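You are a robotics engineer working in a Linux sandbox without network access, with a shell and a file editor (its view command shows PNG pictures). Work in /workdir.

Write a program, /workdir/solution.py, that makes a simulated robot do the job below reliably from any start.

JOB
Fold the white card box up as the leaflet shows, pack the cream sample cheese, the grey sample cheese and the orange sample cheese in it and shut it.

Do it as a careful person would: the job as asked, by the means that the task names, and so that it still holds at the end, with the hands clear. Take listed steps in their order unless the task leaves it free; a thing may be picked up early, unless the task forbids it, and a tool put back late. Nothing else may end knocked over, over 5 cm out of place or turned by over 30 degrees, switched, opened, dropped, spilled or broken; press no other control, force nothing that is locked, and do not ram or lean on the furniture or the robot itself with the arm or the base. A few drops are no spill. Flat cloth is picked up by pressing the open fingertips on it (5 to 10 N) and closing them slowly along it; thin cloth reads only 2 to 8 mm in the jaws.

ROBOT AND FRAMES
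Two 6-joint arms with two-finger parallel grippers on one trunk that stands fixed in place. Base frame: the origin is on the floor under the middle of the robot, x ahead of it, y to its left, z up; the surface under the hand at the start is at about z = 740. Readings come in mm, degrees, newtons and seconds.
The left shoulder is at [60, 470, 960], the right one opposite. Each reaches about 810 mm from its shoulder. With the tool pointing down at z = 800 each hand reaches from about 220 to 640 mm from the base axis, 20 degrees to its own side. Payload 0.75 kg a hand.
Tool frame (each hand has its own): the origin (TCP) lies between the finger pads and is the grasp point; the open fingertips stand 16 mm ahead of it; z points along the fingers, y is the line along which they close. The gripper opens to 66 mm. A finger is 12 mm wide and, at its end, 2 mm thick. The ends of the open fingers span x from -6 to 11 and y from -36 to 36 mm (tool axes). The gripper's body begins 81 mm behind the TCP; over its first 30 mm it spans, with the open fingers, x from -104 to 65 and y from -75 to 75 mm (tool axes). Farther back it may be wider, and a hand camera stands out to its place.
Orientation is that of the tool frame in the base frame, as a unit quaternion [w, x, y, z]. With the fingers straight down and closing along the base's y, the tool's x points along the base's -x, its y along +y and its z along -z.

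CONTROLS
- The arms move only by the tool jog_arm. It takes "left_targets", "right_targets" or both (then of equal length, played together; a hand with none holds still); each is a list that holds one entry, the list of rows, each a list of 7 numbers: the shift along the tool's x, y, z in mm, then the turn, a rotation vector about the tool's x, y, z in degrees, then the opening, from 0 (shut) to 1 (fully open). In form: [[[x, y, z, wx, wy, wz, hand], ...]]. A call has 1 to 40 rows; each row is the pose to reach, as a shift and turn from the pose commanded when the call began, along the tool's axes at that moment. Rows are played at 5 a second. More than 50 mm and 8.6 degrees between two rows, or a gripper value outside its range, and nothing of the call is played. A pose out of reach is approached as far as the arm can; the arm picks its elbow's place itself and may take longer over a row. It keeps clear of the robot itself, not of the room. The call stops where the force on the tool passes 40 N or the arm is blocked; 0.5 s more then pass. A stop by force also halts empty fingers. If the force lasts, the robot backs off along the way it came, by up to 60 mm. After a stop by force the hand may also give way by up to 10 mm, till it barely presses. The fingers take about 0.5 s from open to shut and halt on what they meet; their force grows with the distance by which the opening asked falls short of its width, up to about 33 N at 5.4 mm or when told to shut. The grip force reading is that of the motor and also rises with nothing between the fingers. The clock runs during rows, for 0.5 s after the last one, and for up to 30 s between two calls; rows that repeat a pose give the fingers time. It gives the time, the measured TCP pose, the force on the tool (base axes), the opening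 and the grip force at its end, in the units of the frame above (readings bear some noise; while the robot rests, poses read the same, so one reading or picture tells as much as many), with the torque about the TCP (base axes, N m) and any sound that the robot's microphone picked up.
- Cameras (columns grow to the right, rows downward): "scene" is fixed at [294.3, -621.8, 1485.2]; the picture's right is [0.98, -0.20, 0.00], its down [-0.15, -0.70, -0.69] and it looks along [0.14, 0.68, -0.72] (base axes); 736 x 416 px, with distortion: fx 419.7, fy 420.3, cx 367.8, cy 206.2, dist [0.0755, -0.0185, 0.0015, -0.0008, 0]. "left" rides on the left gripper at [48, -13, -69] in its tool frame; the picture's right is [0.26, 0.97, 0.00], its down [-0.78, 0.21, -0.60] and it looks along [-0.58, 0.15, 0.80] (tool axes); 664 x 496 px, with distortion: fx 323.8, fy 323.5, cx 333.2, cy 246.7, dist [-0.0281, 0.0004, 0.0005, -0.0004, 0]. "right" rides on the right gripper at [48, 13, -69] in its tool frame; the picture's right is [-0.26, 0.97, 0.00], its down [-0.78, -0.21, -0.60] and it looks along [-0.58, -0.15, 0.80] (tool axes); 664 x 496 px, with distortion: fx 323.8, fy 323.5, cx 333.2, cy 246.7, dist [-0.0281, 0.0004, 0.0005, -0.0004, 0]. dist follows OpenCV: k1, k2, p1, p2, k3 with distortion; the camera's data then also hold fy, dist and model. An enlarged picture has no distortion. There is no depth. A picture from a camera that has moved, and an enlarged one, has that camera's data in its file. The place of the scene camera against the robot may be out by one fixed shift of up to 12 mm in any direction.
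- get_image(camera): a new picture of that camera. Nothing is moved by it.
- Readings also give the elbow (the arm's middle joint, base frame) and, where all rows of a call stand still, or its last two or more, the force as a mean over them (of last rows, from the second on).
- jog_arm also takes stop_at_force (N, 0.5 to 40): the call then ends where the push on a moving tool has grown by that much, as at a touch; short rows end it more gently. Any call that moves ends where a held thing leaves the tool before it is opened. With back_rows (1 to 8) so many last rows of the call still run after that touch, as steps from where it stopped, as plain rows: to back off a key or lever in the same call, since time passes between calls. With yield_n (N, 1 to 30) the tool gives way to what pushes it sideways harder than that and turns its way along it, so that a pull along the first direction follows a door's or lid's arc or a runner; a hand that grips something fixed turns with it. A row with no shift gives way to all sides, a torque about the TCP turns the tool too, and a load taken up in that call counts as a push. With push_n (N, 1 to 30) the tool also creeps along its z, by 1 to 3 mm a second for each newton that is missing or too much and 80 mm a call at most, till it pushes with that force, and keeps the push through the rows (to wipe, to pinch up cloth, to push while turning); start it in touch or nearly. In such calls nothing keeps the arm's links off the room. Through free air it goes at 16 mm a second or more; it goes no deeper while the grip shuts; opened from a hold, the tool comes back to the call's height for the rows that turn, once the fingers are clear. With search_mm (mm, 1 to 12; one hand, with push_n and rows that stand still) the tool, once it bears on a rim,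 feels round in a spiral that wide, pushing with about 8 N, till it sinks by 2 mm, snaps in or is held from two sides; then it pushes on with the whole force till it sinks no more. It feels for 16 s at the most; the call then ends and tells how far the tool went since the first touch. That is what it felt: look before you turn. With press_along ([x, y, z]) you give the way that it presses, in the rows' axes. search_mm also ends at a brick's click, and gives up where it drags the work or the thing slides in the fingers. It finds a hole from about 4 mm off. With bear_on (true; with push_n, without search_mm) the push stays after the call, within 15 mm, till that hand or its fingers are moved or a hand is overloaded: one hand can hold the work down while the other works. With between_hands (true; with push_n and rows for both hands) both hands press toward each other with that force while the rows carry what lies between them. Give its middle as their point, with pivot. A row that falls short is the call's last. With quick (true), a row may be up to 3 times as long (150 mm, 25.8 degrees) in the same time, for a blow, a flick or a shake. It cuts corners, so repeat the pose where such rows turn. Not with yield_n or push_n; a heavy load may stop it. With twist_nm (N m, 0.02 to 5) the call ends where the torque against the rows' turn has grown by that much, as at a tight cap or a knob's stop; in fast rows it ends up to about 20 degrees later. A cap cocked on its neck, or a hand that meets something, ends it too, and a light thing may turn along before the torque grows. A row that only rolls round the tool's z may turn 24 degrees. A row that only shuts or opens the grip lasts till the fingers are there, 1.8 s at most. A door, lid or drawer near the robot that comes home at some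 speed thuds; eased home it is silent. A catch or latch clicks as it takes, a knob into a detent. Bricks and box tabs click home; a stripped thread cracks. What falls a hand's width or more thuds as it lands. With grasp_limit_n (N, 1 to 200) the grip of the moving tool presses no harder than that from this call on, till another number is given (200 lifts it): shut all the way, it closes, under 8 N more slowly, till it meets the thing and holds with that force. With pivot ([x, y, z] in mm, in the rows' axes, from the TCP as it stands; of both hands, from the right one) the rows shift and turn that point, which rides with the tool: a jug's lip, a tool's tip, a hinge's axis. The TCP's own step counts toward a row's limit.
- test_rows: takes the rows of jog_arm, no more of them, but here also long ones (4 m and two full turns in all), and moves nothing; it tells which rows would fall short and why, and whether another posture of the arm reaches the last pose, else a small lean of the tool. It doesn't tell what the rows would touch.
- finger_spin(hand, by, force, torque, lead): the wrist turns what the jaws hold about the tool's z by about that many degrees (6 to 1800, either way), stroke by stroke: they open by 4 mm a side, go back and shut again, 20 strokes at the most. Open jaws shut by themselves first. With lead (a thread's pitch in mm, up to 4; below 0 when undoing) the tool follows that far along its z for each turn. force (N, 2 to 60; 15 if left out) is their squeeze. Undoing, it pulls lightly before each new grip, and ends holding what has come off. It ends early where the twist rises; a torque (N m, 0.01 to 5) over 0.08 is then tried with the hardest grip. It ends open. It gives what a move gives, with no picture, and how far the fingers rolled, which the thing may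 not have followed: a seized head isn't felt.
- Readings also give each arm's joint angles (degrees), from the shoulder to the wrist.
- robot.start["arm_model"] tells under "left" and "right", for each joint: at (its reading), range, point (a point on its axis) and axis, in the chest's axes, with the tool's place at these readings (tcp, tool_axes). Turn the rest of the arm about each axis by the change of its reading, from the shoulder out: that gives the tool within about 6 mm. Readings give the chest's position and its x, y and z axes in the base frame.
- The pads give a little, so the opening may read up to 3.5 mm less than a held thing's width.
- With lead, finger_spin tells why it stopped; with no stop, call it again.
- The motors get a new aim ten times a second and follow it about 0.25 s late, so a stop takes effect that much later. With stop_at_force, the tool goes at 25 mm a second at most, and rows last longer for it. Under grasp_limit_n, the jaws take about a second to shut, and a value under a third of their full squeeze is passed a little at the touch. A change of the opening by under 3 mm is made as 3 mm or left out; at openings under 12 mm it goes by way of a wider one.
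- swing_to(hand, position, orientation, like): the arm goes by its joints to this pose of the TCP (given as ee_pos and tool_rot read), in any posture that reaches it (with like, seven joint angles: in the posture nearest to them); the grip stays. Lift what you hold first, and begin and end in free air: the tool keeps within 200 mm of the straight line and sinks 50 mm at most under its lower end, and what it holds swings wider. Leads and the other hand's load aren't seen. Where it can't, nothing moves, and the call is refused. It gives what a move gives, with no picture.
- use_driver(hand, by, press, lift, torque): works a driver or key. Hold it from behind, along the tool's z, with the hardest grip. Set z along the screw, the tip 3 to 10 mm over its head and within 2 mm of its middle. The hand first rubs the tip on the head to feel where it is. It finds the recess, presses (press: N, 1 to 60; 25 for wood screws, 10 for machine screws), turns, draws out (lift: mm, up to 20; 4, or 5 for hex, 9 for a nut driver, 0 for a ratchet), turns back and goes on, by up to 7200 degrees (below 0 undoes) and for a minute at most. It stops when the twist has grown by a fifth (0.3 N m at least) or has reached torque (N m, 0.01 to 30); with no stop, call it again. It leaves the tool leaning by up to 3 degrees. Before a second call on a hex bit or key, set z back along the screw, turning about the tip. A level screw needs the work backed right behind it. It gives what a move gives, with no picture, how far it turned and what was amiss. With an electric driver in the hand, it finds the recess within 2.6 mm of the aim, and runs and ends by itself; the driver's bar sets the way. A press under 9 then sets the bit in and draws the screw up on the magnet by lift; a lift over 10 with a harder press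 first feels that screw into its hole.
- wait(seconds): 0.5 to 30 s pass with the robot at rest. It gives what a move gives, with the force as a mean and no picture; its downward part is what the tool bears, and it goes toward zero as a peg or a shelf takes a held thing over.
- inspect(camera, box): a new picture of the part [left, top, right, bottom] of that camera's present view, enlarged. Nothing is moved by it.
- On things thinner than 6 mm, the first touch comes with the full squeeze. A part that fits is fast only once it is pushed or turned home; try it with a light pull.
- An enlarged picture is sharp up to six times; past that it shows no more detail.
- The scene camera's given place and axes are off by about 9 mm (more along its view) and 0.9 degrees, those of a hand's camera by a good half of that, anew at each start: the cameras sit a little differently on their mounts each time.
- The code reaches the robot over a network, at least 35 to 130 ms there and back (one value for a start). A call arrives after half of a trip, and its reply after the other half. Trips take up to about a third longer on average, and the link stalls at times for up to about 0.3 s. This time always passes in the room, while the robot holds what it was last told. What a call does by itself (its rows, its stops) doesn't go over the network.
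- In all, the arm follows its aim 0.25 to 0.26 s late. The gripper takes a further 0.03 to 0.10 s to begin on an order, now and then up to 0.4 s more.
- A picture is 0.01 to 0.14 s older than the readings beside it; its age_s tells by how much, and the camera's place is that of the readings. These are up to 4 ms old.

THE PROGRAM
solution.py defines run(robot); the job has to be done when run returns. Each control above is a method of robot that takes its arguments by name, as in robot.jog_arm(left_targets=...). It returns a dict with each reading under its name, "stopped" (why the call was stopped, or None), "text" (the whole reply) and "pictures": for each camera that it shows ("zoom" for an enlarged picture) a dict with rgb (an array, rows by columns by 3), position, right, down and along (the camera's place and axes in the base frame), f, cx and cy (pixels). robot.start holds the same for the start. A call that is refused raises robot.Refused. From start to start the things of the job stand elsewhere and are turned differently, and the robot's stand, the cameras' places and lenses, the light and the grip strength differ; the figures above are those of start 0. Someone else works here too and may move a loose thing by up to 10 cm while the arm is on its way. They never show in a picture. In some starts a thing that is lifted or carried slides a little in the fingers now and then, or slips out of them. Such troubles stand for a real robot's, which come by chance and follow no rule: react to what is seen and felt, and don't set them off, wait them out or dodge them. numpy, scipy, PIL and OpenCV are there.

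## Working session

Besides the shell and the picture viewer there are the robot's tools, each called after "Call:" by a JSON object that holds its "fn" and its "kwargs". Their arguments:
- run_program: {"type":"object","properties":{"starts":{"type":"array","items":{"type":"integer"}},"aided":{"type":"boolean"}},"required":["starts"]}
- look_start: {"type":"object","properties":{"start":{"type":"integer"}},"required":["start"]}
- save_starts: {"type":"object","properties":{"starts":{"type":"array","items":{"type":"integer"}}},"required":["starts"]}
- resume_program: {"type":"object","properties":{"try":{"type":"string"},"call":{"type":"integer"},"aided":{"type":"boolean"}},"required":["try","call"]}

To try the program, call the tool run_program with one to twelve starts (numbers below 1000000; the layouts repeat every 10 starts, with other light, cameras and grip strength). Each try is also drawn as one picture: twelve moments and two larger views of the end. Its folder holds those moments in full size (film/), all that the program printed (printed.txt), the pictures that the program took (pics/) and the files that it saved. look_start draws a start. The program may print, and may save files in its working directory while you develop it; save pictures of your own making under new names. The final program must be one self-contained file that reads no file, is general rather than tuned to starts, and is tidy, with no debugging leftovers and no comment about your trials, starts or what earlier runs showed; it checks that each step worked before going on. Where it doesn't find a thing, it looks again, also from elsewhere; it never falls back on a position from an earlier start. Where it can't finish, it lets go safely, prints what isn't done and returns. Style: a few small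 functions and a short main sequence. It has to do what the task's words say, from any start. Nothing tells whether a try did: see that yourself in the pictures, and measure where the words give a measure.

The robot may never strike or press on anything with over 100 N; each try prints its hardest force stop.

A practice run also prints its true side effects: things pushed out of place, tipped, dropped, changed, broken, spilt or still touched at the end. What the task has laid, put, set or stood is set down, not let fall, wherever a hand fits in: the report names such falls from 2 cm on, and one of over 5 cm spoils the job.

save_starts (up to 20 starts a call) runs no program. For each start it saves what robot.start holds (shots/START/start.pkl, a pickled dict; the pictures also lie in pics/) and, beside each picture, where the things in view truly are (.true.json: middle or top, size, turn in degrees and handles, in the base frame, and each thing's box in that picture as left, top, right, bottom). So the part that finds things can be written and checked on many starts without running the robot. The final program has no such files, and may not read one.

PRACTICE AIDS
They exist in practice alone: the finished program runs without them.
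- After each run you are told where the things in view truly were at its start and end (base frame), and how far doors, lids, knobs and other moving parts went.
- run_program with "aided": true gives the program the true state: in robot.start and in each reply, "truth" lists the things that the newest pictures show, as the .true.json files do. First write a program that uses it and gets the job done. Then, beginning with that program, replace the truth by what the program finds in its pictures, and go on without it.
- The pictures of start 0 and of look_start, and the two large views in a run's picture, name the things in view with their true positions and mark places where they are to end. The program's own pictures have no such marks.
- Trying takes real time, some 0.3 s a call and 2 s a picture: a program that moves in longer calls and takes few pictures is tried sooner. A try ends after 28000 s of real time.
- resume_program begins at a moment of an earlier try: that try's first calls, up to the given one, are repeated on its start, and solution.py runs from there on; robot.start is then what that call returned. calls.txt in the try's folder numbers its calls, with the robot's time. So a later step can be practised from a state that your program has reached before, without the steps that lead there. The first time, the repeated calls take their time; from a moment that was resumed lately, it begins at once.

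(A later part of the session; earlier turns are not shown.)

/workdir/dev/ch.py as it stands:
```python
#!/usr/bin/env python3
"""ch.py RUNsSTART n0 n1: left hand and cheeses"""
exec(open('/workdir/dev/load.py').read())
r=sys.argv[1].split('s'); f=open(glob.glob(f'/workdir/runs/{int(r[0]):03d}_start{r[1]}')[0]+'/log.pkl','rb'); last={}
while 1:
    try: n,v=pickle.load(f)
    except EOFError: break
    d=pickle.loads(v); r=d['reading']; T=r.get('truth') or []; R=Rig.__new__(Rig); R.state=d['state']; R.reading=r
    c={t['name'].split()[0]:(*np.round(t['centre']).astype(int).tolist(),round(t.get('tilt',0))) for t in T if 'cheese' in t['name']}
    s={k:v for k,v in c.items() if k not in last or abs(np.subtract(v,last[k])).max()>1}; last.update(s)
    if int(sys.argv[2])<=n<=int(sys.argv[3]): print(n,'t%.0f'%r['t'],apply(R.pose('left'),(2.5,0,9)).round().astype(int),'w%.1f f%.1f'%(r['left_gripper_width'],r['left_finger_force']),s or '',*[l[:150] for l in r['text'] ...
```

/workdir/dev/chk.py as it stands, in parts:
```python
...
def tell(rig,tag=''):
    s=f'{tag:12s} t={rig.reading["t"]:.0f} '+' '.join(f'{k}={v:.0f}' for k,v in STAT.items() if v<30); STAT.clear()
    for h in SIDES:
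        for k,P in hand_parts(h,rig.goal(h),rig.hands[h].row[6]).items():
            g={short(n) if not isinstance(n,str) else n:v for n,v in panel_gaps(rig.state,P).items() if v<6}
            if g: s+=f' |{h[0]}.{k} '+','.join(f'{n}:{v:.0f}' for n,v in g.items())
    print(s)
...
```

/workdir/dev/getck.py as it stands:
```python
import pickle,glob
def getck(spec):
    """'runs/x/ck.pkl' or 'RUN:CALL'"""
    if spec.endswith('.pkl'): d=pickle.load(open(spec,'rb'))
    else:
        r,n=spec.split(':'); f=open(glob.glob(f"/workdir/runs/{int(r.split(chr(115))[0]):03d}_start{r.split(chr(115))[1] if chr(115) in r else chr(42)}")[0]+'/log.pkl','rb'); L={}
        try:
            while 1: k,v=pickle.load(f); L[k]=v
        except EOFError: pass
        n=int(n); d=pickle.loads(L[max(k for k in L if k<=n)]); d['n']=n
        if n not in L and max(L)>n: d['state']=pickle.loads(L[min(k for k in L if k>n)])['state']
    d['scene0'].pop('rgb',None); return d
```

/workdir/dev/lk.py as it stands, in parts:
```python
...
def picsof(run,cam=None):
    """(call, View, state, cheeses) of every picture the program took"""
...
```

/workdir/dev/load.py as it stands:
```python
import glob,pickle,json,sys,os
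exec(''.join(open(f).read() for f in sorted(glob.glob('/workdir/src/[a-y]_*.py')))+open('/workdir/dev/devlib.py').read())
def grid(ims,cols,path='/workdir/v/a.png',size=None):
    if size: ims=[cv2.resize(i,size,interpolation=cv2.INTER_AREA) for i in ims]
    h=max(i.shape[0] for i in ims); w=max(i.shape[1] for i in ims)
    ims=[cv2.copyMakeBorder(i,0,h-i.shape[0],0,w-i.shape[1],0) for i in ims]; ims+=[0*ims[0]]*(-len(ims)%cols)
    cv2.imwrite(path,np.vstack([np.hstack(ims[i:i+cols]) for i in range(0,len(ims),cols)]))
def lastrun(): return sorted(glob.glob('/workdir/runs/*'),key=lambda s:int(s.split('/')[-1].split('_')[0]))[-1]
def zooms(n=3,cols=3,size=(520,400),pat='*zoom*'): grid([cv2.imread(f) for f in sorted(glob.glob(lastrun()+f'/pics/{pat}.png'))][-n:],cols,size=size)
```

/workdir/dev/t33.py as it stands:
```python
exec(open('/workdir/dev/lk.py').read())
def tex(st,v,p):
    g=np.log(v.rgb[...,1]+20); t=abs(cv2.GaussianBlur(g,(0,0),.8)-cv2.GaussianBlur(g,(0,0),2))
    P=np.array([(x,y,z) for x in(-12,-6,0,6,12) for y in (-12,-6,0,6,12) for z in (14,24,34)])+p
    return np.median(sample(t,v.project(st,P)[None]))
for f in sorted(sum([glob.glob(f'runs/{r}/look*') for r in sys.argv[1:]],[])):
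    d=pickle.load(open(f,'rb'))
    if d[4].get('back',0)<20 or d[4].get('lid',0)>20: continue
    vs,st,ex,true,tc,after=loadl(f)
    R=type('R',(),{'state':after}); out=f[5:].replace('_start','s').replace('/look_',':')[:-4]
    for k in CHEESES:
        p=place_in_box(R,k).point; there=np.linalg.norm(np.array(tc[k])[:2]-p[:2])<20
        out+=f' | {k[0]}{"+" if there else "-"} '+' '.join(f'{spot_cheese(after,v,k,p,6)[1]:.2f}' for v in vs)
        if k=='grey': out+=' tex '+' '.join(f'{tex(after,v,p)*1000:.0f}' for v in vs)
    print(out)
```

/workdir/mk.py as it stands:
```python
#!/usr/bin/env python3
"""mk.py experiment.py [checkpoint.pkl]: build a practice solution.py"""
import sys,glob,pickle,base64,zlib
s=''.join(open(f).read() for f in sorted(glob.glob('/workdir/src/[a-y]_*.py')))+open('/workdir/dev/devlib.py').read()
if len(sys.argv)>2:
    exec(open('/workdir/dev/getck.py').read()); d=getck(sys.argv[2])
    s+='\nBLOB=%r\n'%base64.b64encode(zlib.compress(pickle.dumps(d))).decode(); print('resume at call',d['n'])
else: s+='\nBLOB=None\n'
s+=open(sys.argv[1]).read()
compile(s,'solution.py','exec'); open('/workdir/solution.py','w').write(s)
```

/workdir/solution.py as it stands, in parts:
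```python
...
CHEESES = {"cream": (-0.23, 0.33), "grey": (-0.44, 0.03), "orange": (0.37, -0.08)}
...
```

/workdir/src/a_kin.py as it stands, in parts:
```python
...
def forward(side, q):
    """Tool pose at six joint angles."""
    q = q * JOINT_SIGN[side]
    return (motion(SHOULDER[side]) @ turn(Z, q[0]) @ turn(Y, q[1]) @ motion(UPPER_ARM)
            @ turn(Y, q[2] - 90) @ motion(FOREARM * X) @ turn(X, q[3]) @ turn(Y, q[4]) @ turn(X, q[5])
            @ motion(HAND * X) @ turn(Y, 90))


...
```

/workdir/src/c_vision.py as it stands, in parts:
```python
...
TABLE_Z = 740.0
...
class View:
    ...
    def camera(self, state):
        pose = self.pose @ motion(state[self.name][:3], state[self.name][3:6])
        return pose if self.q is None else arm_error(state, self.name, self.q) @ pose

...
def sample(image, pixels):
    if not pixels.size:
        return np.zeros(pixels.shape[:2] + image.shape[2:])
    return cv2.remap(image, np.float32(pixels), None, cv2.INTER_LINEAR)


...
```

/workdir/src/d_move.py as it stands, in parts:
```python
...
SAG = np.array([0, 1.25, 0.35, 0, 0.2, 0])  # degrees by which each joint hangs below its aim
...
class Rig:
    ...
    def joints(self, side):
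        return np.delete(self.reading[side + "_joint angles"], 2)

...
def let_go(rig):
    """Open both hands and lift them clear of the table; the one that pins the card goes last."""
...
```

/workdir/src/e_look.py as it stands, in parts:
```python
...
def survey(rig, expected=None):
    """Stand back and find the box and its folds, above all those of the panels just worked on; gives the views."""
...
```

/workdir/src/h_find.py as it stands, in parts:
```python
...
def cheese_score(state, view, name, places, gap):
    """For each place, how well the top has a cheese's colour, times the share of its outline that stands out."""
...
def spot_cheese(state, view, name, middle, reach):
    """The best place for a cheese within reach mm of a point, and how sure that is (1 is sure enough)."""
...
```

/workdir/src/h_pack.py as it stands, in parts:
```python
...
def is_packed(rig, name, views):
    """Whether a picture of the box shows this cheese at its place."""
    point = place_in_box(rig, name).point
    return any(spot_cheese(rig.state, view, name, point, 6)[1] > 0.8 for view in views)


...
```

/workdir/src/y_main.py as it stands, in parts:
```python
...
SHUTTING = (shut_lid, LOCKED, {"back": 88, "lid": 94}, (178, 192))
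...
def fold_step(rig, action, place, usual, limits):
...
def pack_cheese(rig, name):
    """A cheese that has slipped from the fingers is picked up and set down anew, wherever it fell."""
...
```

```bash
cd /workdir && time python3 dev/t33.py '064*' | sed 's/ tex[ 0-9]*//' | cut -c1-150
```

```text
064s21:612 | c- 0.01 0.02 0.04 0.00 0.01 | g- 0.38 0.31 0.16 0.45 0.40| o- 0.00 0.00 0.00 0.00 0.00
064s21:635 | c+ 1.43 1.93 1.71 1.65 1.24 | g- 0.41 0.34 0.18 0.49 0.46| o- 0.00 0.00 0.00 0.00 0.00
064s21:656 | c+ 1.42 1.95 1.72 1.49 1.32 | g+ 0.38 0.90 0.70 0.87 1.02| o- 0.00 0.00 0.00 0.00 0.00
064s21:680 | c+ 1.24 1.58 1.75 1.49 1.38 | g+ 0.40 0.83 0.83 0.83 1.02| o+ 1.37 1.88 0.86 1.84 1.04
064s21:684 | c+ 0.00 0.77 0.45 | g+ 0.00 0.50 0.00| o+ 0.00 0.59 0.00
064s22:517 | c- 0.02 0.01 0.05 0.00 0.01 | g- 0.37 0.32 0.22 0.45 0.36| o- 0.00 0.00 0.00 0.00 0.00
064s22:536 | c+ 1.76 1.84 1.74 1.42 1.37 | g- 0.50 0.31 0.19 0.54 0.49| o- 0.00 0.00 0.00 0.00 0.00
064s22:555 | c+ 1.40 1.83 1.74 1.31 1.50 | g+ 0.74 0.67 0.61 0.88 1.03| o- 0.00 0.00 0.00 0.00 0.00
064s22:595 | c+ 1.35 1.89 1.75 1.12 1.49 | g+ 0.72 0.78 0.64 0.85 1.02| o- 0.00 0.00 0.00 0.00 0.00
064s22:616 | c+ 1.31 1.50 1.87 1.17 1.68 | g+ 0.66 0.50 0.78 0.79 0.95| o+ 1.98 1.74 1.03 1.76 1.00
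064s22:620 | c+ 1.30 0.62 0.23 | g+ 0.43 0.06 0.00| o+ 1.86 0.27 0.00
064s23:528 | c- 0.01 0.07 0.02 0.00 0.01 | g- 0.40 0.22 0.16 0.44 0.41| o- 0.00 0.00 0.00 0.00 0.00
064s23:549 | c+ 1.47 1.88 1.81 1.46 1.83 | g- 0.40 0.27 0.20 0.46 0.43| o- 0.00 0.00 0.00 0.00 0.00
064s23:568 | c+ 1.59 1.88 1.82 1.48 1.88 | g- 0.58 0.38 0.52 0.58 0.62| o- 0.00 0.00 0.00 0.00 0.00
064s23:594 | c+ 1.58 1.91 1.74 1.48 1.88 | g- 0.58 0.37 0.48 0.58 0.63| o- 0.00 0.00 0.00 0.00 0.00
064s23:620 | c+ 1.58 1.91 1.84 1.45 1.88 | g- 0.57 0.40 0.46 0.60 0.62| o- 0.00 0.00 0.00 0.00 0.00
064s23:646 | c+ 1.56 1.90 1.83 1.40 1.87 | g- 0.56 0.38 0.48 0.57 0.62| o- 0.00 0.00 0.00 0.00 0.00
064s23:672 | c+ 1.56 1.91 1.83 1.38 1.88 | g- 0.58 0.39 0.51 0.57 0.62| o- 0.00 0.00 0.00 0.00 0.00
064s23:698 | c+ 1.58 1.91 1.85 1.43 1.89 | g- 0.59 0.39 0.47 0.61 0.64| o- 0.00 0.00 0.00 0.00 0.00
064s24:592 | c- 0.01 0.02 0.03 0.01 0.01 | g- 0.32 0.30 0.17 0.44 0.35| o- 0.00 0.00 0.00 0.00 0.00
064s24:613 | c+ 1.65 1.90 1.62 1.72 1.27 | g- 0.35 0.27 0.19 0.45 0.40| o- 0.00 0.00 0.00 0.00 0.00
064s24:632 | c+ 1.64 1.92 1.62 1.83 1.26 | g+ 0.77 0.89 0.64 1.16 1.02| o- 0.00 0.00 0.00 0.00 0.00
064s24:651 | c+ 1.48 1.65 1.68 1.80 1.32 | g+ 0.87 0.77 0.75 0.96 1.05| o+ 1.59 1.46 1.10 1.50 0.88
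064s24:655 | c+ 1.18 1.09 0.64 | g+ 0.88 0.17 0.00| o+ 1.54 0.56 0.00
064s25:621 | c- 0.00 0.09 0.07 0.02 0.05 | g- 0.00 0.29 0.24 0.44 0.40| o- 0.00 0.00 0.00 0.00 0.00
064s25:640 | c+ 0.00 1.89 1.67 1.78 0.54 | g- 0.00 0.34 0.26 0.55 0.55| o- 0.00 0.00 0.00 0.00 0.00
064s25:650 | c+ 0.00 1.89 1.77 1.88 1.26 | g- 0.00 0.34 0.27 0.48 0.48| o- 0.00 0.00 0.00 0.00 0.00
064s25:671 | c+ 0.00 1.92 1.66 1.81 0.73 | g+ 0.00 0.90 0.68 1.19 1.02| o- 0.00 0.00 0.00 0.00 0.00
064s25:681 | c+ 0.00 1.91 1.78 1.85 1.45 | g+ 0.00 0.89 0.76 1.14 1.01| o- 0.00 0.00 0.00 0.00 0.00
064s25:700 | c+ 0.00 1.62 1.74 1.57 0.58 | g+ 0.00 0.85 0.82 0.84 0.89| o+ 0.00 1.71 1.06 1.74 0.00
064s25:704 | c+ 1.10 0.68 0.56 | g+ 0.57 0.12 0.00| o+ 0.62 0.48 0.00
064s26:532 | c- 0.01 0.08 0.05 0.01 0.02 | g- 0.40 0.30 0.22 0.43 0.40| o- 0.00 0.00 0.00 0.00 0.00
064s26:551 | c+ 1.54 1.87 1.65 1.46 1.21 | g- 0.44 0.30 0.21 0.44 0.47| o- 0.00 0.00 0.00 0.00 0.00
064s26:572 | c+ 1.38 1.90 1.64 1.54 1.28 | g+ 0.49 0.86 0.71 1.12 1.02| o- 0.00 0.00 0.00 0.00 0.00
064s26:591 | c+ 1.29 1.70 1.74 1.39 1.33 | g+ 0.44 0.80 0.85 0.90 1.04| o+ 1.57 1.77 1.12 1.82 0.82
064s26:595 | c+ 1.26 0.77 0.01 | g+ 0.50 0.24 0.00| o+ 1.54 0.78 0.00
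064s27:496 | c- 0.00 0.04 0.00 0.01 0.00 | g- 0.44 0.31 0.23 0.49 0.30| o- 0.00 0.00 0.00 0.00 0.00
064s27:515 | c+ 1.08 1.96 1.66 1.54 0.68 | g- 0.54 0.33 0.24 0.48 0.29| o- 0.00 0.00 0.00 0.00 0.00
064s27:534 | c+ 1.08 1.94 1.70 1.47 0.70 | g+ 0.87 0.82 0.66 1.15 0.87| o- 0.00 0.00 0.00 0.00 0.00
064s27:580 | c+ 1.09 1.95 1.65 1.61 0.72 | g+ 0.88 0.95 0.74 1.15 0.88| o- 0.00 0.00 0.00 0.00 0.00
064s27:609 | c+ 1.23 1.75 1.67 1.59 0.56 | g+ 0.93 0.85 0.73 0.92 0.55| o+ 1.24 1.52 1.36 1.26 0.20
064s27:613 | c+ 1.02 1.00 0.20 | g+ 0.45 0.37 0.00| o+ 1.10 0.40 0.00
064s28:491 | c- 0.09 0.06 0.06 0.02 0.04 | g- 0.32 0.34 0.30 0.38 0.40| o- 0.00 0.00 0.00 0.00 0.00
064s28:510 | c+ 1.61 1.90 1.61 1.73 1.16 | g- 0.40 0.38 0.29 0.40 0.50| o- 0.00 0.00 0.00 0.00 0.00
064s28:531 | c+ 1.64 1.92 1.61 1.73 1.23 | g+ 0.53 0.82 0.64 1.05 0.96| o- 0.00 0.00 0.00 0.00 0.00
064s28:550 | c+ 1.19 1.83 1.68 1.83 1.35 | g+ 0.29 0.82 0.79 0.91 0.96| o+ 1.84 1.40 1.30 1.29 0.26
064s28:554 | c+ 1.17 0.70 0.46 | g+ 0.31 0.36 0.00| o+ 1.87 0.76 0.00
064s29:541 | c- 0.01 0.05 0.05 0.01 0.01 | g- 0.34 0.31 0.23 0.42 0.39| o- 0.00 0.00 0.00 0.00 0.00
064s29:560 | c+ 1.76 1.90 1.64 1.69 1.12 | g- 0.36 0.36 0.25 0.49 0.56| o- 0.00 0.00 0.00 0.00 0.00
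064s29:582 | c+ 1.78 1.91 1.67 1.85 0.89 | g- 0.36 0.36 0.26 0.51 0.55| o- 0.00 0.00 0.00 0.00 0.00
064s29:601 | c+ 1.83 1.93 1.69 1.84 1.23 | g+ 0.64 0.83 0.58 1.18 1.03| o- 0.00 0.00 0.00 0.00 0.00
064s29:620 | c+ 2.00 1.59 1.78 1.83 1.53 | g+ 0.77 0.77 0.73 1.00 0.98| o+ 1.61 1.61 1.10 1.43 0.07
064s29:624 | c+ 1.96 0.62 0.70 | g+ 0.82 0.49 0.00| o+ 1.63 0.69 0.00
real	0m33.472s
user	0m32.274s
sys	0m0.779s
```

```bash
cd /workdir && cat > dev/t45.py <<'EOF'
exec(open('/workdir/dev/lk.py').read())
# wide searches in left views taken from watch poses: best score at the true place, and best score elsewhere
import random
random.seed(1)
res={k:[] for k in CHEESES}
for r in sorted(glob.glob('runs/064_start*')):
    P=[p for p in picsof(r,'left') if p[3]]
    for n,mk,st,tc in random.sample(P[8:],5):
        v=mk(); cam=v.camera(st); d=cam[:3,2]; mid=cam[:3,3]+d*(TABLE_Z-cam[2,3])/d[2]
        if cam[2,3]<980: continue
        for k in CHEESES:
            if k not in tc: continue
            steps=np.arange(-180,181,6); pl=np.array([(mid[0]+x,mid[1]+y,758) for x in steps for y in steps])
            far=np.linalg.norm(pl[:,:2]-np.array(tc[k])[:2],axis=1)>45
            s=cheese_score(st,v,k,pl,6); p=pl[far][s[far].argmax()]
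            q,f=spot_cheese(st,v,k,p,0.01)
            res[k].append((round(float(f),2),r[-2:],n,q.round().tolist()[:2]))
for k in res: print(k,sorted(res[k],reverse=True)[:6])
EOF
time python3 dev/t45.py
```

```text
Traceback (most recent call last):
  File "/workdir/dev/t45.py", line 8, in <module>
    for n,mk,st,tc in random.sample(P[8:],5):
                      ~~~~~~~~~~~~~^^^^^^^^^
ValueError: Sample larger than population or is negative

real	0m0.457s
user	0m0.600s
sys	0m0.044s
```

```bash
cd /workdir && sed -i 's/random.sample(P\[8:\],5)/random.sample(P[8:],min(6,len(P[8:])))/' dev/t45.py && time python3 dev/t45.py
```

```text
cream [(0.77, '28', 376, [636.0, 57.0]), (0.77, '28', 44, [445.0, -105.0]), (0.73, '25', 623, [693.0, 177.0]), (0.71, '27', 517, [438.0, 243.0]), (0.7, '22', 519, [471.0, 234.0]), (0.67, '28', 483, [652.0, 47.0])]
grey [(0.75, '27', 529, [431.0, 72.0]), (0.75, '22', 590, [432.0, 69.0]), (0.7, '24', 449, [456.0, -41.0]), (0.7, '23', 680, [366.0, 60.0]), (0.69, '23', 500, [465.0, 75.0]), (0.68, '29', 596, [430.0, 70.0])]
orange [(0.38, '25', 623, [518.0, 287.0]), (0.35, '27', 517, [544.0, 311.0]), (0.33, '22', 519, [563.0, 264.0]), (0.27, '27', 498, [544.0, 297.0]), (0.0, '29', 596, [566.0, 185.0]), (0.0, '29', 552, [611.0, 144.0])]
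real	0m13.480s
user	0m12.911s
sys	0m1.101s
```

```bash
cd /workdir && cat dev/chk.py dev/t25.py dev/devlib.py; time python3 dev/chk.py dev/t25.py 23:40 2>&1 | tail -20
```

```text
#!/usr/bin/env python3
"""chk.py experiment.py [ck.pkl]: dry run with clearance checks; shot(rig) draws."""
exec(open('/workdir/dev/load.py').read()); exec(open('/workdir/dev/body.py').read())
from scipy.spatial import ConvexHull
SHOTS=[]
def hulls(side,pose,opening):
    out=[]
    for lo,hi in (((-20,-75,-100),(20,75,-68)),((-38,-22,-130),(20,22,-80)),((-62,-10,-125),(-38,10,-105)),((20,-22,-92),(60,22,-68)),((-30,-28,-225),(25,28,-130))):
        out.append(apply(pose,_box(lo,hi,999)))
    out.append(apply(pose@motion((-88,0,-110),(0,27,0)),_box((-23,-25,-14),(23,25,14),999)))
    for f in fingers(opening):
        out.append(apply(pose,f[f[:,2]>-35])); out.append(apply(pose,f[f[:,2]<-31]))
    q=inverse(side,pose)
    if q is not None:
        a=arm_pts(side,q); out+=[a[:len(_FA)],a[len(_FA):]]
    return out
def draw(state,hands,tag='',views=((-90,0),(180,0),(180,89.9)),scale=1.15,size=(430,380),mid=None):
    tris=[]
    for side,(pose,op) in hands.items():
        for P in hulls(side,pose,op):
            for s in ConvexHull(P,qhull_options='QJ').simplices: tris.append((P[s],(200,120,60) if side=='left' else (60,90,210)))
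    for name,m in panel_poses(state['folds'],box_pose(state)).items():
        o=np.array(PANELS[name][3],float); o=apply(m,np.c_[o,np.zeros(len(o))]); c=o.mean(0)
        col=(235,235,235) if name in('floor','lid') else (150,230,230) if 'ear' in str(name) else (170,225,170) if isinstance(name,tuple) else (220,190,230)
        for a,b in zip(o,np.roll(o,-1,0)): tris.append((np.array([a,b,c]),col))
    ims=[]; mid=apply(box_pose(state),(0,0,70) if mid is None else mid)
    for az,el in views:
        az,el=np.radians([az,el]); e=np.array([np.cos(az)*np.cos(el),np.sin(az)*np.cos(el),np.sin(el)]); r=unit(np.cross(Z,e)); u=np.cross(e,r)
        W,H=size; im=np.full((H,W,3),255,np.uint8); zb=np.full((H,W),-1e9)
        pr=lambda P: np.c_[W/2+(P-mid)@r*scale,H/2-(P-mid)@u*scale,(P-mid)@e]
        for T,col in tris:
            p=pr(T); n=np.cross(T[1]-T[0],T[2]-T[0]); 
            if np.linalg.norm(n)<1e-3: continue
            n=unit(n); sh=.55+.45*abs(n@unit(e+.5*u+.3*r))
            lo=np.clip(np.floor(p[:,:2].min(0))-1,0,(W,H)).astype(int); hi=np.clip(np.ceil(p[:,:2].max(0))+2,0,(W,H)).astype(int)
            if (hi<=lo).any(): continue
            m=np.zeros((hi[1]-lo[1],hi[0]-lo[0]),np.uint8); cv2.fillConvexPoly(m,np.round((p[:,:2]-lo)*16).astype(np.int32),1,8,4)
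            yy,xx=np.nonzero(m); yy+=lo[1]; xx+=lo[0]
            if abs(n@e)>.03: co=np.linalg.solve(np.c_[p[:,:2],np.ones(3)],p[:,2]); z=np.clip(co[0]*xx+co[1]*yy+co[2],p[:,2].min(),p[:,2].max())
            else: z=np.full(len(xx),p[:,2].max()); sh=.3
            k=z>zb[yy,xx]; zb[yy[k],xx[k]]=z[k]; im[yy[k],xx[k]]=np.array(col)*sh
        if el<.01: y=int(pr(np.array([[0,0,740.]]))[0,1]); cv2.line(im,(0,y+1),(W,y+1),(60,140,190),1)
        cv2.putText(im,f'{tag} az{np.degrees(az):.0f}',(3,12),0,.4,(0,0,0)); ims.append(im)
    return ims
def panel_gaps(state,P):
    """least distance from points to each panel's faces"""
    out={}
    for name,m in panel_poses(state['folds'],box_pose(state)).items():
        L=apply(np.linalg.inv(m),P); hull=cv2.convexHull(np.float32(PANELS[name][3]))[:,0]
        d=np.max([(L[:,:2]-a)@unit([b[1]-a[1],a[0]-b[0]]) for a,b in zip(hull,np.roll(hull,-1,0))],0)
        out[name]=(np.hypot(np.maximum(d,0),np.maximum(abs(L[:,2])-0,0))-1.5).min()
    return out
class Fake:
    Refused=Exception
    def __init__(s): s.start={'t':0}
    def wait(s,**k): return RIG.reading
def shot(rig,tag='',**k): SHOTS.extend(draw(rig.state,{h:(rig.goal(h),rig.hands[h].row[6]) for h in SIDES},tag,**k))
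LOW=[]; TR={}; STAT={}
def _aims(self,side,track):
    TR[side]=track; h=self.hands[side]; h.row=track[-1]; self.reading[side+'_gripper_width']=20 if 'lock_front' in [f.name for f in __import__('traceback').extract_stack()] else 50; self.reading[side+'_finger_force']=9; return track
def _play(self,aims,**kw):
    global RIG; RIG=self
    n=len(next(iter(aims.values()))); self.reading['t']+=n/5+.6; self.robot.n+=1+(n-1)//40
    for i in range(n):
        parts={}
        for h in SIDES:
            row=TR[h][i] if h in aims else self.hands[h].row; e=self.state[h+' arm']
            parts[h]=hand_parts(h,motion(e[6:])@forward(h,row[:6]+e[:6]),row[6])
            if h in aims:
                for k,v in (('stand',stand_gap(parts[h])),('table',min(parts[h][k][:,2].min() for k in('body','arm'))-740),('q4',abs(row[4])),('q5',175-abs(row[5])),('q3',175-abs(row[3])),('q1',90-row[1])):
                    STAT[h[0]+k]=min(STAT.get(h[0]+k,1e9),v)
        for h in aims:
            P=np.vstack(list(parts[h].values())); P=P[P[:,2]<785]
            LOW.append(P)
            if len(P): STAT['-ymax']=min(STAT.get('-ymax',1e9),-P[:,1].max() if P[:,1].max()>130 else 99); STAT['-xmax']=min(STAT.get('-xmax',1e9),-P[:,0].max() if P[:,0].max()>540 else 99)
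        g=gap(*parts.values()); STAT['hh']=min(STAT.get('hh',1e9),g)
        if g<20 and os.environ.get('HH'):
            import traceback; print('  hh %.0f'%g,i,n,[f.name+':'+str(f.lineno) for f in traceback.extract_stack()[-4:-2]])
def tell(rig,tag=''):
    s=f'{tag:12s} t={rig.reading["t"]:.0f} '+' '.join(f'{k}={v:.0f}' for k,v in STAT.items() if v<30); STAT.clear()
    for h in SIDES:
        for k,P in hand_parts(h,rig.goal(h),rig.hands[h].row[6]).items():
            g={short(n) if not isinstance(n,str) else n:v for n,v in panel_gaps(rig.state,P).items() if v<6}
            if g: s+=f' |{h[0]}.{k} '+','.join(f'{n}:{v:.0f}' for n,v in g.items())
    print(s)
Rig.swing=lambda *a:None; Rig.commands=_aims; Rig.play=_play; Rig.pose=Rig.goal
def snap(*a,**k): pass
def checkpoint(*a): pass
def relocate(*a,**k): pass
DRY=True
def update_box(rig,views,expected): rig.state=with_folds(rig.state,expected); return True
Rig.view=Rig.scene_view=lambda *a:None
def spot_cheese(st,v,name,mid,reach): return np.r_[mid[:2],740.],2
def felt_lid_angle(*a): return LIDA
LIDA=154
def let_go(rig): pass
if __name__=='__main__':
    BLOB=None
    if len(sys.argv)>2:
        exec(open('/workdir/dev/getck.py').read()); d=getck(sys.argv[2]); BLOB=base64.b64encode(zlib.compress(pickle.dumps(d)))
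    exec(open(sys.argv[1]).read())
    try: run(Fake())
    except Failed as e: print('FAILED',e)
    if SHOTS: grid(SHOTS,3)
def main(rig):
    rig.state['box'][[0,1,5]]=440,-20,8; tell(rig,'start')
    for step in FOLDING[:7]: _step0(rig,*step); tell(rig,str(list(step[2]))[:14])
    for f in (0,48):
        setf(rig,'front',f); rig.state['box'][[0,1,5]]=420,-60,-6; place_box(rig,*HOOKED); tell(rig,'hooked')
    setf(rig,'front',0)
    for step in FOLDING[7:]: _step0(rig,*step); tell(rig,str(list(step[2]))[:14])
    for n,p in zip(CHEESES,((682,186),(295,308),(400,250))):
        find_cheese(rig,n,[p]); tell(rig,'find'); carry_cheese(rig,n,np.r_[p,740.],place_in_box(rig,n)); survey(rig); tell(rig,n)
    for p in ((400, 250), (590, 250), (520, 80), (330, 90), (520, 400),(295,308),(260,380)): find_cheese(rig,n,[p]); tell(rig,str(p))
    _step0(rig,*SHUTTING); tell(rig,'shut')

import pickle, base64, zlib, time
np.set_printoptions(precision=2, suppress=True, linewidth=200)
TN={'right side':('side',-1),'left side':('side',1),'right front ear':('front ear',-1),'left front ear':('front ear',1),'right back ear':('back ear',-1),'left back ear':('back ear',1),'right lid wing':('wing',-1),'left lid wing':('wing',1),'front wall':'front','wall top':'rim','inner wall':'inner','back wall':'back','lid':'lid','lid flap':'flap'}
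def short(n): return n if isinstance(n,str) else ''.join(w[0] for w in n[0].split())+'-+'[n[1]>0]
def truth(rig):
    T=list(SEEN.values()) or rig.reading.get('truth') or []
    ang={TN[t['name'][15:]]:t['now'] for t in T if 'now' in t}
    b=[t for t in T if t['name']=='white card box']
    return (None if not b else np.array([*b[0]['centre'],b[0]['tilt'],0,b[0]['yaw']%360-180])),ang
LAST={}; SEEN={}
def tell(rig,tag=''):
    b,ang=truth(rig)
    s=f"[{rig.robot.n}] {tag} t={rig.reading['t']:.0f} {None if b is None else ','.join(f'{v:.0f}' for v in b[[0,1,5]])} "+' '.join(f'{short(k)}={v:.0f}' for k,v in ang.items() if abs(v-LAST.get(k,0))>1.5); LAST.update(ang)
    for h in SIDES:
        e=(rig.pose(h)[:3,3]-rig.goal(h)[:3,3])
        if rig.pose(h)[2,3]<900 and (h,e.round(0).tolist())!=LAST.get(h): s+=f" |{h[0]} {','.join(f'{v:.0f}' for v in e)} F{np.linalg.norm(rig.reading[h+'_ft_force']):.0f} w{rig.reading[h+'_gripper_width']:.0f}"
        LAST[h]=(h,e.round(0).tolist())
    snd=[l for l in rig.reading['text'].split('\n') if not l.startswith(('t:','left_','right_','chest','left joints','right joints'))]
    print(s,*snd)
class Count:
    def __init__(s,r,n=0): s._r=r; s.n=n; s.start=r.start; s.Refused=r.Refused
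    def __getattr__(s,k):
        f=getattr(s._r,k)
        def g(**kw):
            s.n+=1; r=f(**kw)
            if r.get('truth') is not None: SEEN.update({t['name']:t for t in r['truth']})
            return r
        return g
def checkpoint(rig,name=''): logit(rig); print('checkpoint',name,'call',rig.robot.n)
def restore(robot,blob):
    d=pickle.loads(zlib.decompress(base64.b64decode(blob))); rig=Rig(Count(robot,d.pop('n')))
    for h,v in d.pop('hands').items():
        if 'row' not in v: v['row']=np.r_[v['q'],v['opening'],np.zeros(6)]
        rig.hands[h].__dict__.update({k:v[k] for k in('row','command','lag')})
    sc=d.pop('scene0'); sc['rgb']=np.zeros((416,736,3),np.uint8)
    rig.robot.start=dict(robot.start,pictures={'scene':sc}); rig.__dict__.update(d); return rig
def keep(view,name):
    pickle.dump((view.name,view.lens,view.q),open(f'view_{name}.pkl','wb'))
def B(rig,u,v,h): return apply(box_pose(rig.state),(u,v,h))
def Bd(rig,d): return box_pose(rig.state)[:3,:3]@np.array(d,float)
def snap(rig,r=170,mid=(0,0,20)): return rig.scene_view(B(rig,*mid),r)
def relocate(rig,search=False):
    v=rig.scene_view(B(rig,0,-70,0),260); b,ang=truth(rig)
    for k,a in ang.items(): rig.state['folds'][FOLDS.index(k)]=a
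    if search: rig.state=search_box(rig.state,v,40,12)
    rig.state,_=fit(rig.state,[v],{'box':BOX_LOOSE}); print('located',rig.state['box'],agreement(rig.state,[v]))
DRY=False
def shot(*a,**k): pass
def setf(rig,name,a): rig.state['folds'][FOLDS.index(name)]=a
def grip(rig,h,w,limit=None,rows=3):
    hd=rig.hands[h]; hd.row=hd.row.copy(); hd.row[6]=w
    if DRY: return
    rig.play({h:[(hd.command,w/66)]*rows},**({} if limit is None else {'grasp_limit_n':limit}))
def ang(rig,name): return rig.state['folds'][FOLDS.index(name)] if DRY else truth(rig)[1].get(name,np.nan)
def tipat(rig,h,tip): return apply(np.linalg.inv(box_pose(rig.state)),apply(rig.pose(h),tip)).round(1) if not DRY else 0
LOG={}
def pack(rig):
    d={k:v for k,v in rig.__dict__.items() if k not in('robot','reading','hands')}
    d['hands']={h:dict(rig.hands[h].__dict__) for h in SIDES}; d['n']=rig.robot.n
    d['reading']={k:v for k,v in rig.reading.items() if k!='pictures'}; d['scene0']={k:v for k,v in rig.robot.start['pictures']['scene'].items() if k!='rgb'}
    return pickle.dumps(d)
def logit(rig):
    with open('log.pkl','ab') as f: pickle.dump((rig.robot.n,pack(rig)),f)
_play0=Rig.play
def _logplay(self,aims,**k):
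    try: _play0(self,aims,**k)
    finally: logit(self)
Rig.play=_logplay
_run0=run
def run(robot):
    rig=restore(robot,BLOB) if BLOB else Rig(Count(robot))
    if 'main' not in globals():
        global Rig_
        Rig_=Rig; globals()['Rig']=lambda r:rig
        try: return _run0(robot)
        finally: globals()['Rig']=Rig_
    try: main(rig)
    except Failed as e: print('FAILED',e)
def truebox(rig):
    if DRY: return
    b,a=truth(rig)
    if b is not None: rig.state['box'][[0,1,5]]=b[[0,1,5]]+[2,3,.6]
def A(rig,p,pointing,closing,tip=(3,0,16),w=None,push=(0,0,0)): return Aim(B(rig,*p),Bd(rig,pointing),Bd(rig,closing),tip,w,Bd(rig,push))
QUIET=set()
def note(rig,tag):
    if tag not in QUIET: tell(rig,'  '+tag)
def tipnote(rig,tag,h,st):
    if tag in QUIET: return
    if DRY: return tell(rig,tag)
    w=rig.reading[h+'_gripper_width']; M=np.linalg.inv(st.frame)@rig.pose(h); c=st.aim(0,0,1,0).tip[0]; f=st.facing; b,a=truth(rig)
    print(f'  [{rig.robot.n}] {tag} w={w:.1f} F={rig.reading[h+"_finger_force"]}',apply(M,(c,-f*w/2,16))[[0,2]].round(1),apply(M,(c,f*w/2,16))[[0,2]].round(1),' '.join(f'{short(k)}={v:.0f}' for k,v in a.items() if abs(v-LAST.get(k,0))>1.5))
def held(rig,h,*a,**k):
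    H=Hold(rig,h,*a,**k); H.stance.frame[:3,3]+=apply(rig.goal(h),H.aim().tip)-H.stance.frame[:3,3]; return H
def vdump(views): return [(v.name,{k:(cv2.imencode('.png',x)[1] if k=='rgb' else x) for k,x in v.lens.items()},v.q) for v in views]
def fulltruth(rig):
    b,a=truth(rig); rig.__dict__.setdefault('tf',{}).update(a)
    if b is not None: rig.tb=b
    rig.__dict__.setdefault('tc',{}).update({t['name'].split()[0]:t['centre'] for t in SEEN.values() if 'cheese' in t['name']})
OVERRIDE=False
_cal0,_upd0,_step0,_pack0,_spot0=calibrate,update_box,fold_step,pack_cheese,spot_cheese
def calibrate(rig):
    _cal0(rig); rig.reading=rig.robot.wait(seconds=.5); fulltruth(rig); rig.off=rig.state['box'][[0,1,5]]-rig.tb[[0,1,5]] if 'tb' in rig.__dict__ else 0
    print('cal off',np.round(rig.off,1))
def update_box(rig,views,expected):
    before=rig.state; ok=_upd0(rig,views,expected); fulltruth(rig); aided='tb' in rig.__dict__ and bool(SEEN)
    tb=rig.tb[[0,1,5]]+rig.off if aided else rig.state['box'][[0,1,5]]
    pickle.dump((vdump(views),before,expected,tb,dict(rig.tf) if aided else dict(zip(FOLDS,rig.state['folds'])),rig.tc,rig.state),open(f'look_{rig.robot.n:03d}.pkl','wb'))
    e=rig.state['box'][[0,1,5]]-tb; bad={n:rig.tf[n] for n,a in zip(FOLDS,rig.state['folds']) if aided and n in rig.tf and abs(a-rig.tf[n])>13 and n in expected}
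    if not ok or abs(e).max()>4 or set(bad)&set(expected): print(f'  [{rig.robot.n}] LOOK',ok,e.round(),'%.2f %d'%agreement(rig.state,views),' '.join(f'{short(n)}:{fold(rig.state,n):.0f}/{a:.0f}' for n,a in bad.items()))
    if aided and OVERRIDE:
        rig.state=with_folds(rig.state,bad); ok=True
        if abs(e).max()>4: rig.state['box']=rig.state['box'].copy(); rig.state['box'][[0,1,5]]=tb
    if not DRY: logit(rig)
    return ok
def fold_step(rig,action,place,angles,lim):
    try: _step0(rig,action,place,angles,lim)
    finally: print(f"[{rig.robot.n}] {','.join(f'{v:.0f}' for v in rig.state['box'][[0,1,5]])}",*(f'{short(n)}={fold(rig.state,n):.0f}'+(f'/{rig.tf[n]:.0f}' if n in rig.__dict__.get('tf',{}) else '') for n in angles),end='; ')
def pack_cheese(rig,name):
    _pack0(rig,name); print(f'[{rig.robot.n}] {name}',*([apply(np.linalg.inv(box_pose(rig.state)),rig.tc[name]).round()] if name in rig.__dict__.get('tc',{}) else []),end='; ')
['front']    t=491 hh=29 -ymax=-181 ltable=22 lq4=24
['front', 'rim t=558 lq1=27
[('wing', 1)] t=632 lq5=23 lq1=27 -ymax=-133 -xmax=-575 rq4=24
[('wing', -1)] t=681 lq5=23 lq1=27 hh=18 rq4=18
['flap']     t=729 lq5=23 lq1=27 hh=11
['back']     t=770 
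find         t=772 
cream        t=800 lq1=26 -ymax=-253 -xmax=-704
find         t=802 
grey         t=831 lq4=22 lq1=27 -ymax=-358
find         t=832 
orange       t=859 -ymax=-301
(400, 250)   t=861 
(590, 250)   t=862 
(520, 80)    t=864 
(330, 90)    t=865 
(520, 400)   t=868 
(295, 308)   t=869 
(260, 380)   t=870 
shut         t=907 ltable=25 rtable=20 -ymax=-296
real	1m22.464s
user	1m22.570s
sys	0m0.064s
```

```bash
cd /workdir && sed -n 551,562p runs/064_start23/calls.txt | cut -c1-200; python3 dev/ch.py 64s23 552 560; cat dev/getck.py; cat runs/064_start23/printed.txt | tail -12 | cut -c1-300
```

```text
551 1139.2 s get_image
552 1141.5 s jog_arm
553 1141.6 s get_image
554 1145.9 s jog_arm
555 1149.4 s jog_arm
556 1151.4 s jog_arm
557 1153.0 s jog_arm
558 1154.6 s jog_arm
559 1160.1 s jog_arm
560 1160.2 s get_image
561 1160.3 s get_image
562 1163.1 s jog_arm
552 t1142 [472 234 813] w63.8 f0.0 
554 t1146 [476 231 759] w50.2 f3.6 {'grey': (470, 232, 758, 0)}
555 t1149 [433  28 822] w31.0 f0.1 {'grey': (428, 31, 761, 180)} stopped in row 13 (left hand): the held thing left the tool; the commanded pose is now the measured one
556 t1151 [427   6 758] w0.0 f20.8 {'grey': (425, 34, 769, 114)}
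557 t1153 [427   7 758] w58.0 f0.0 {'grey': (424, 65, 769, 113)}
558 t1155 [427   5 830] w58.0 f0.1 {'grey': (424, 68, 769, 118)}
559 t1160 [ 450  238 1010] w64.0 f0.1 
import pickle,glob
def getck(spec):
    """'runs/x/ck.pkl' or 'RUN:CALL'"""
    if spec.endswith('.pkl'): d=pickle.load(open(spec,'rb'))
    else:
        r,n=spec.split(':'); f=open(glob.glob(f"/workdir/runs/{int(r.split(chr(115))[0]):03d}_start{r.split(chr(115))[1] if chr(115) in r else chr(42)}")[0]+'/log.pkl','rb'); L={}
        try:
            while 1: k,v=pickle.load(f); L[k]=v
        except EOFError: pass
        n=int(n); d=pickle.loads(L[max(k for k in L if k<=n)]); d['n']=n
        if n not in L and max(L)>n: d['state']=pickle.loads(L[min(k for k in L if k>n)])['state']
    d['scene0'].pop('rgb',None); return d
cal off [ 4.7 -1.5  0.2]
[122] 397,-77,-5 s+=85/84; [170] 406,-73,2 s-=87/88; [192] 407,-75,2 be-=90/91; [214] 406,-77,1 be+=90/90; [236] 408,-75,1 fe-=81/82; [258] 407,-73,2 fe+=84/84; [296] 409,-70,1 rim=64/65 inner=13/12; [326] 411,-68,0 front=48/48; [358] 413,-67,-0 front=89/90 rim=89/80 inner=97/99; [421] 414,27,-5 w+=
Hitch: the grey cheese is not to be seen
Hitch: the grey cheese is not to be seen
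Hitch: the grey cheese is not to be seen
Hitch: the grey cheese is not to be seen
Not done: packing the grey cheese, packing the orange cheese, shutting the box (the grey cheese is not in the box).
```

```bash
cd /workdir && cat > dev/r1.py <<'EOF'
def main(rig):
    rig.hands['left'].command=forward('left',rig.joints('left')-SAG)
    let_go(rig); tell(rig,'let go')
    print(is_packed(rig,'grey',survey(rig)))
    for name in ('grey','orange'): pack_cheese(rig,name)
    fold_step(rig,*SHUTTING)
EOF
./mk.py dev/r1.py 64s23:555
```

```text
resume at call 555
```

Call:
{"fn": "resume_program", "kwargs": {"try": "064_start23", "call": 555, "aided": true}}

```text
start 23: the program ran to its end; ended at 1525 s after 229 calls; force stops 0; side effects: sample grey was dropped, not set down; grey sample cheese was let fall 5 cm into its place; picture: runs/066_start23/film.png
truly, at the start (base frame, mm): white card box middle [489.0, -54.0, 741.0], turned 177.0 degrees; cream sample cheese middle [584.0, 215.0, 759.0], turned 175.0 degrees; white card box inside top [489.0, -56.0, 743.0], turned 177.0 degrees; grey sample cheese middle [468.0, 230.0, 758.0], turned -5.0 degrees; orange sample cheese middle [588.0, 322.0, 757.0], turned 119.0 degrees; white card box right side middle [388.0, -49.0, 741.0], turned to -0.0 degrees (shut 90.0, open 0.0); white card box right back ear middle [382.0, -154.0, 741.0], turned to 0.0 degrees (shut 90.0, open 0.0); white card box back wall middle [483.0, -160.0, 741.0], turned to -0.0 degrees (shut 90.0, open 0.0); white card box right front ear middle [394.0, 59.0, 741.0], turned to -0.0 degrees (shut 90.0, open 0.0); white card box right lid wing middle [387.0, -259.0, 741.0], turned to 0.0 degrees (shut 90.0,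 open 0.0); white card box front wall middle [495.0, 52.0, 741.0], turned to -0.0 degrees (shut 90.0, open 0.0); white card box lid middle [478.0, -261.0, 741.0], turned to 0.0 degrees (shut 90.0, open 0.0); white card box wall top middle [496.0, 80.0, 741.0], turned to -0.0 degrees (shut 90.0, open 0.0); white card box left side middle [590.0, -60.0, 741.0], turned to -0.0 degrees (shut 90.0, open 0.0); white card box inner wall middle [498.0, 107.0, 741.0], turned to 0.0 degrees (shut 90.0, open 0.0); white card box left back ear middle [584.0, -165.0, 741.0], turned to 0.0 degrees (shut 90.0, open 0.0)
truly, at the end (base frame, mm): white card box middle [394.0, 35.0, 741.0], turned -176.0 degrees; cream sample cheese middle [361.0, 4.0, 762.0], turned -155.0 degrees; white card box inside top [394.0, 33.0, 743.0], turned -176.0 degrees; grey sample cheese middle [428.0, 31.0, 761.0], turned -9.0 degrees; orange sample cheese middle [588.0, 322.0, 757.0], turned 119.0 degrees; white card box wall top middle [388.0, 113.0, 791.0], turned to 82.3 degrees (shut 90.0, open 0.0); white card box front wall middle [388.0, 116.0, 766.0], turned to 89.5 degrees (shut 90.0, open 0.0); white card box inner wall middle [388.0, 109.0, 767.0], turned to 96.8 degrees (shut 90.0, open 0.0); white card box right side middle [318.0, 29.0, 766.0], turned to 89.4 degrees (shut 90.0, open 0.0); white card box left side middle [471.0, 41.0, 766.0], turned to 88.8 degrees (shut 90.0, open 0.0); white card box right back ear middle [351.0, -48.0, 766.0], turned to 87.4 degrees (shut 90.0, open 0.0); white card box left back ear middle [449.0, -39.0, 767.0], turned to 89.7 degrees (shut 90.0, open 0.0); white card box right lid wing middle [336.0, -139.0, 838.0], turned to 93.4 degrees (shut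 90.0, open 0.0); white card box back wall middle [402.0, -65.0, 757.0], turned to 39.8 degrees (shut 90.0, open 0.0); white card box lid middle [408.0, -143.0, 822.0], turned to -0.1 degrees (shut 90.0, open 0.0); white card box left lid wing middle [476.0, -128.0, 838.0], turned to 98.1 degrees (shut 90.0, open 0.0)
truly, parts that move: white card box right side turns from 90 (shut) to 0 (open) degrees: -0 at the start, -0 to 146.7 on the way, 89.4 at the end; white card box right back ear turns from 90 (shut) to 0 (open) degrees: 0 at the start, -27.9 to 172 on the way, 87.4 at the end; white card box back wall turns from 90 (shut) to 0 (open) degrees: -0 at the start, -0.9 to 87.9 on the way, 39.8 at the end; white card box right front ear turns from 90 (shut) to 0 (open) degrees: -0 at the start, -27.9 to 154.8 on the way, 89.6 at the end; white card box right lid wing turns from 90 (shut) to 0 (open) degrees: 0 at the start, 0 to 161.5 on the way, 93.4 at the end; white card box front wall turns from 90 (shut) to 0 (open) degrees: -0 at the start, -0.2 to 91.5 on the way, 89.5 at the end; white card box lid turns from 90 (shut) to 0 (open) degrees: 0 at the start, -0.2 to 0.2 on the way, -0.1 at the end; white card box wall top turns from 90 (shut) to 0 (open) degrees: -0 at the start, -0 to 111.2 on the way, 82.3 at the end
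[560] let go t=1155 394,35,4 s+=89 be+=90 rim=82 fe+=90 inner=97 front=90 back=40 be-=87 s-=89 fe-=90 w+=98
False
Hitch: the grey cheese is not to be seen
Hitch: the grey cheese is not to be seen
Hitch: the grey cheese is not to be seen
Hitch: the grey cheese is not to be seen
Hitch: the grey cheese is not to be seen
Hitch: the grey cheese is not to be seen
FAILED the grey cheese is not in the box
```

```bash
cd /workdir && cat runs/066_start23/calls.txt | sed -n 553,600p | tr '\n' ';' | cut -c1-1500; ls runs/066_start23/pics | head -30; cat > dev/t46.py <<'EOF'
exec(open('/workdir/dev/lk.py').read())
fs=sorted(glob.glob('runs/066_start23/pics/*.png'),key=lambda f:int(f.split('/')[-1].split('_')[0]))
fs=[f for f in fs if '/000_' not in f]
grid([cv2.imread(f) for f in fs[:9]],3,size=(520,390))
EOF
python3 dev/t46.py
```

```text
553 1141.6 s get_image;554 1145.9 s jog_arm;555 1149.4 s jog_arm;556 1150.2 s swing_to;557 1151.1 s swing_to;558 1151.8 s swing_to;559 1153.8 s jog_arm;560 1154.6 s swing_to;561 1160.1 s jog_arm;562 1160.1 s get_image;563 1160.2 s get_image;564 1163.1 s jog_arm;565 1163.2 s get_image;566 1163.3 s get_image;567 1170.9 s jog_arm;568 1171.0 s inspect;569 1174.9 s jog_arm;570 1175.7 s swing_to;571 1176.5 s swing_to;572 1185.3 s jog_arm;573 1185.4 s get_image;574 1187.1 s jog_arm;575 1187.2 s get_image;576 1188.7 s jog_arm;577 1188.8 s get_image;578 1190.6 s jog_arm;579 1190.7 s get_image;580 1193.2 s jog_arm;581 1193.3 s get_image;582 1194.5 s jog_arm;583 1196.5 s jog_arm;584 1196.6 s get_image;585 1198.3 s jog_arm;586 1198.4 s get_image;587 1200.1 s jog_arm;588 1200.1 s get_image;589 1201.7 s jog_arm;590 1201.7 s get_image;591 1203.5 s jog_arm;592 1203.5 s get_image;593 1206.2 s jog_arm;594 1206.2 s get_image;595 1207.3 s jog_arm;596 1209.4 s jog_arm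;597 1209.5 s get_image;598 1211.2 s jog_arm;599 1211.3 s get_image;600 1213.1 s jog_arm;
617_left.json
617_left.png
618_right.json
618_right.png
620_left.json
620_left.png
621_right.json
621_right.png
623_zoom.json
623_zoom.png
628_left.json
628_left.png
630_left.json
630_left.png
632_left.json
632_left.png
634_left.json
634_left.png
636_left.json
636_left.png
639_left.json
639_left.png
641_left.json
641_left.png
643_left.json
643_left.png
645_left.json
645_left.png
647_left.json
647_left.png
```

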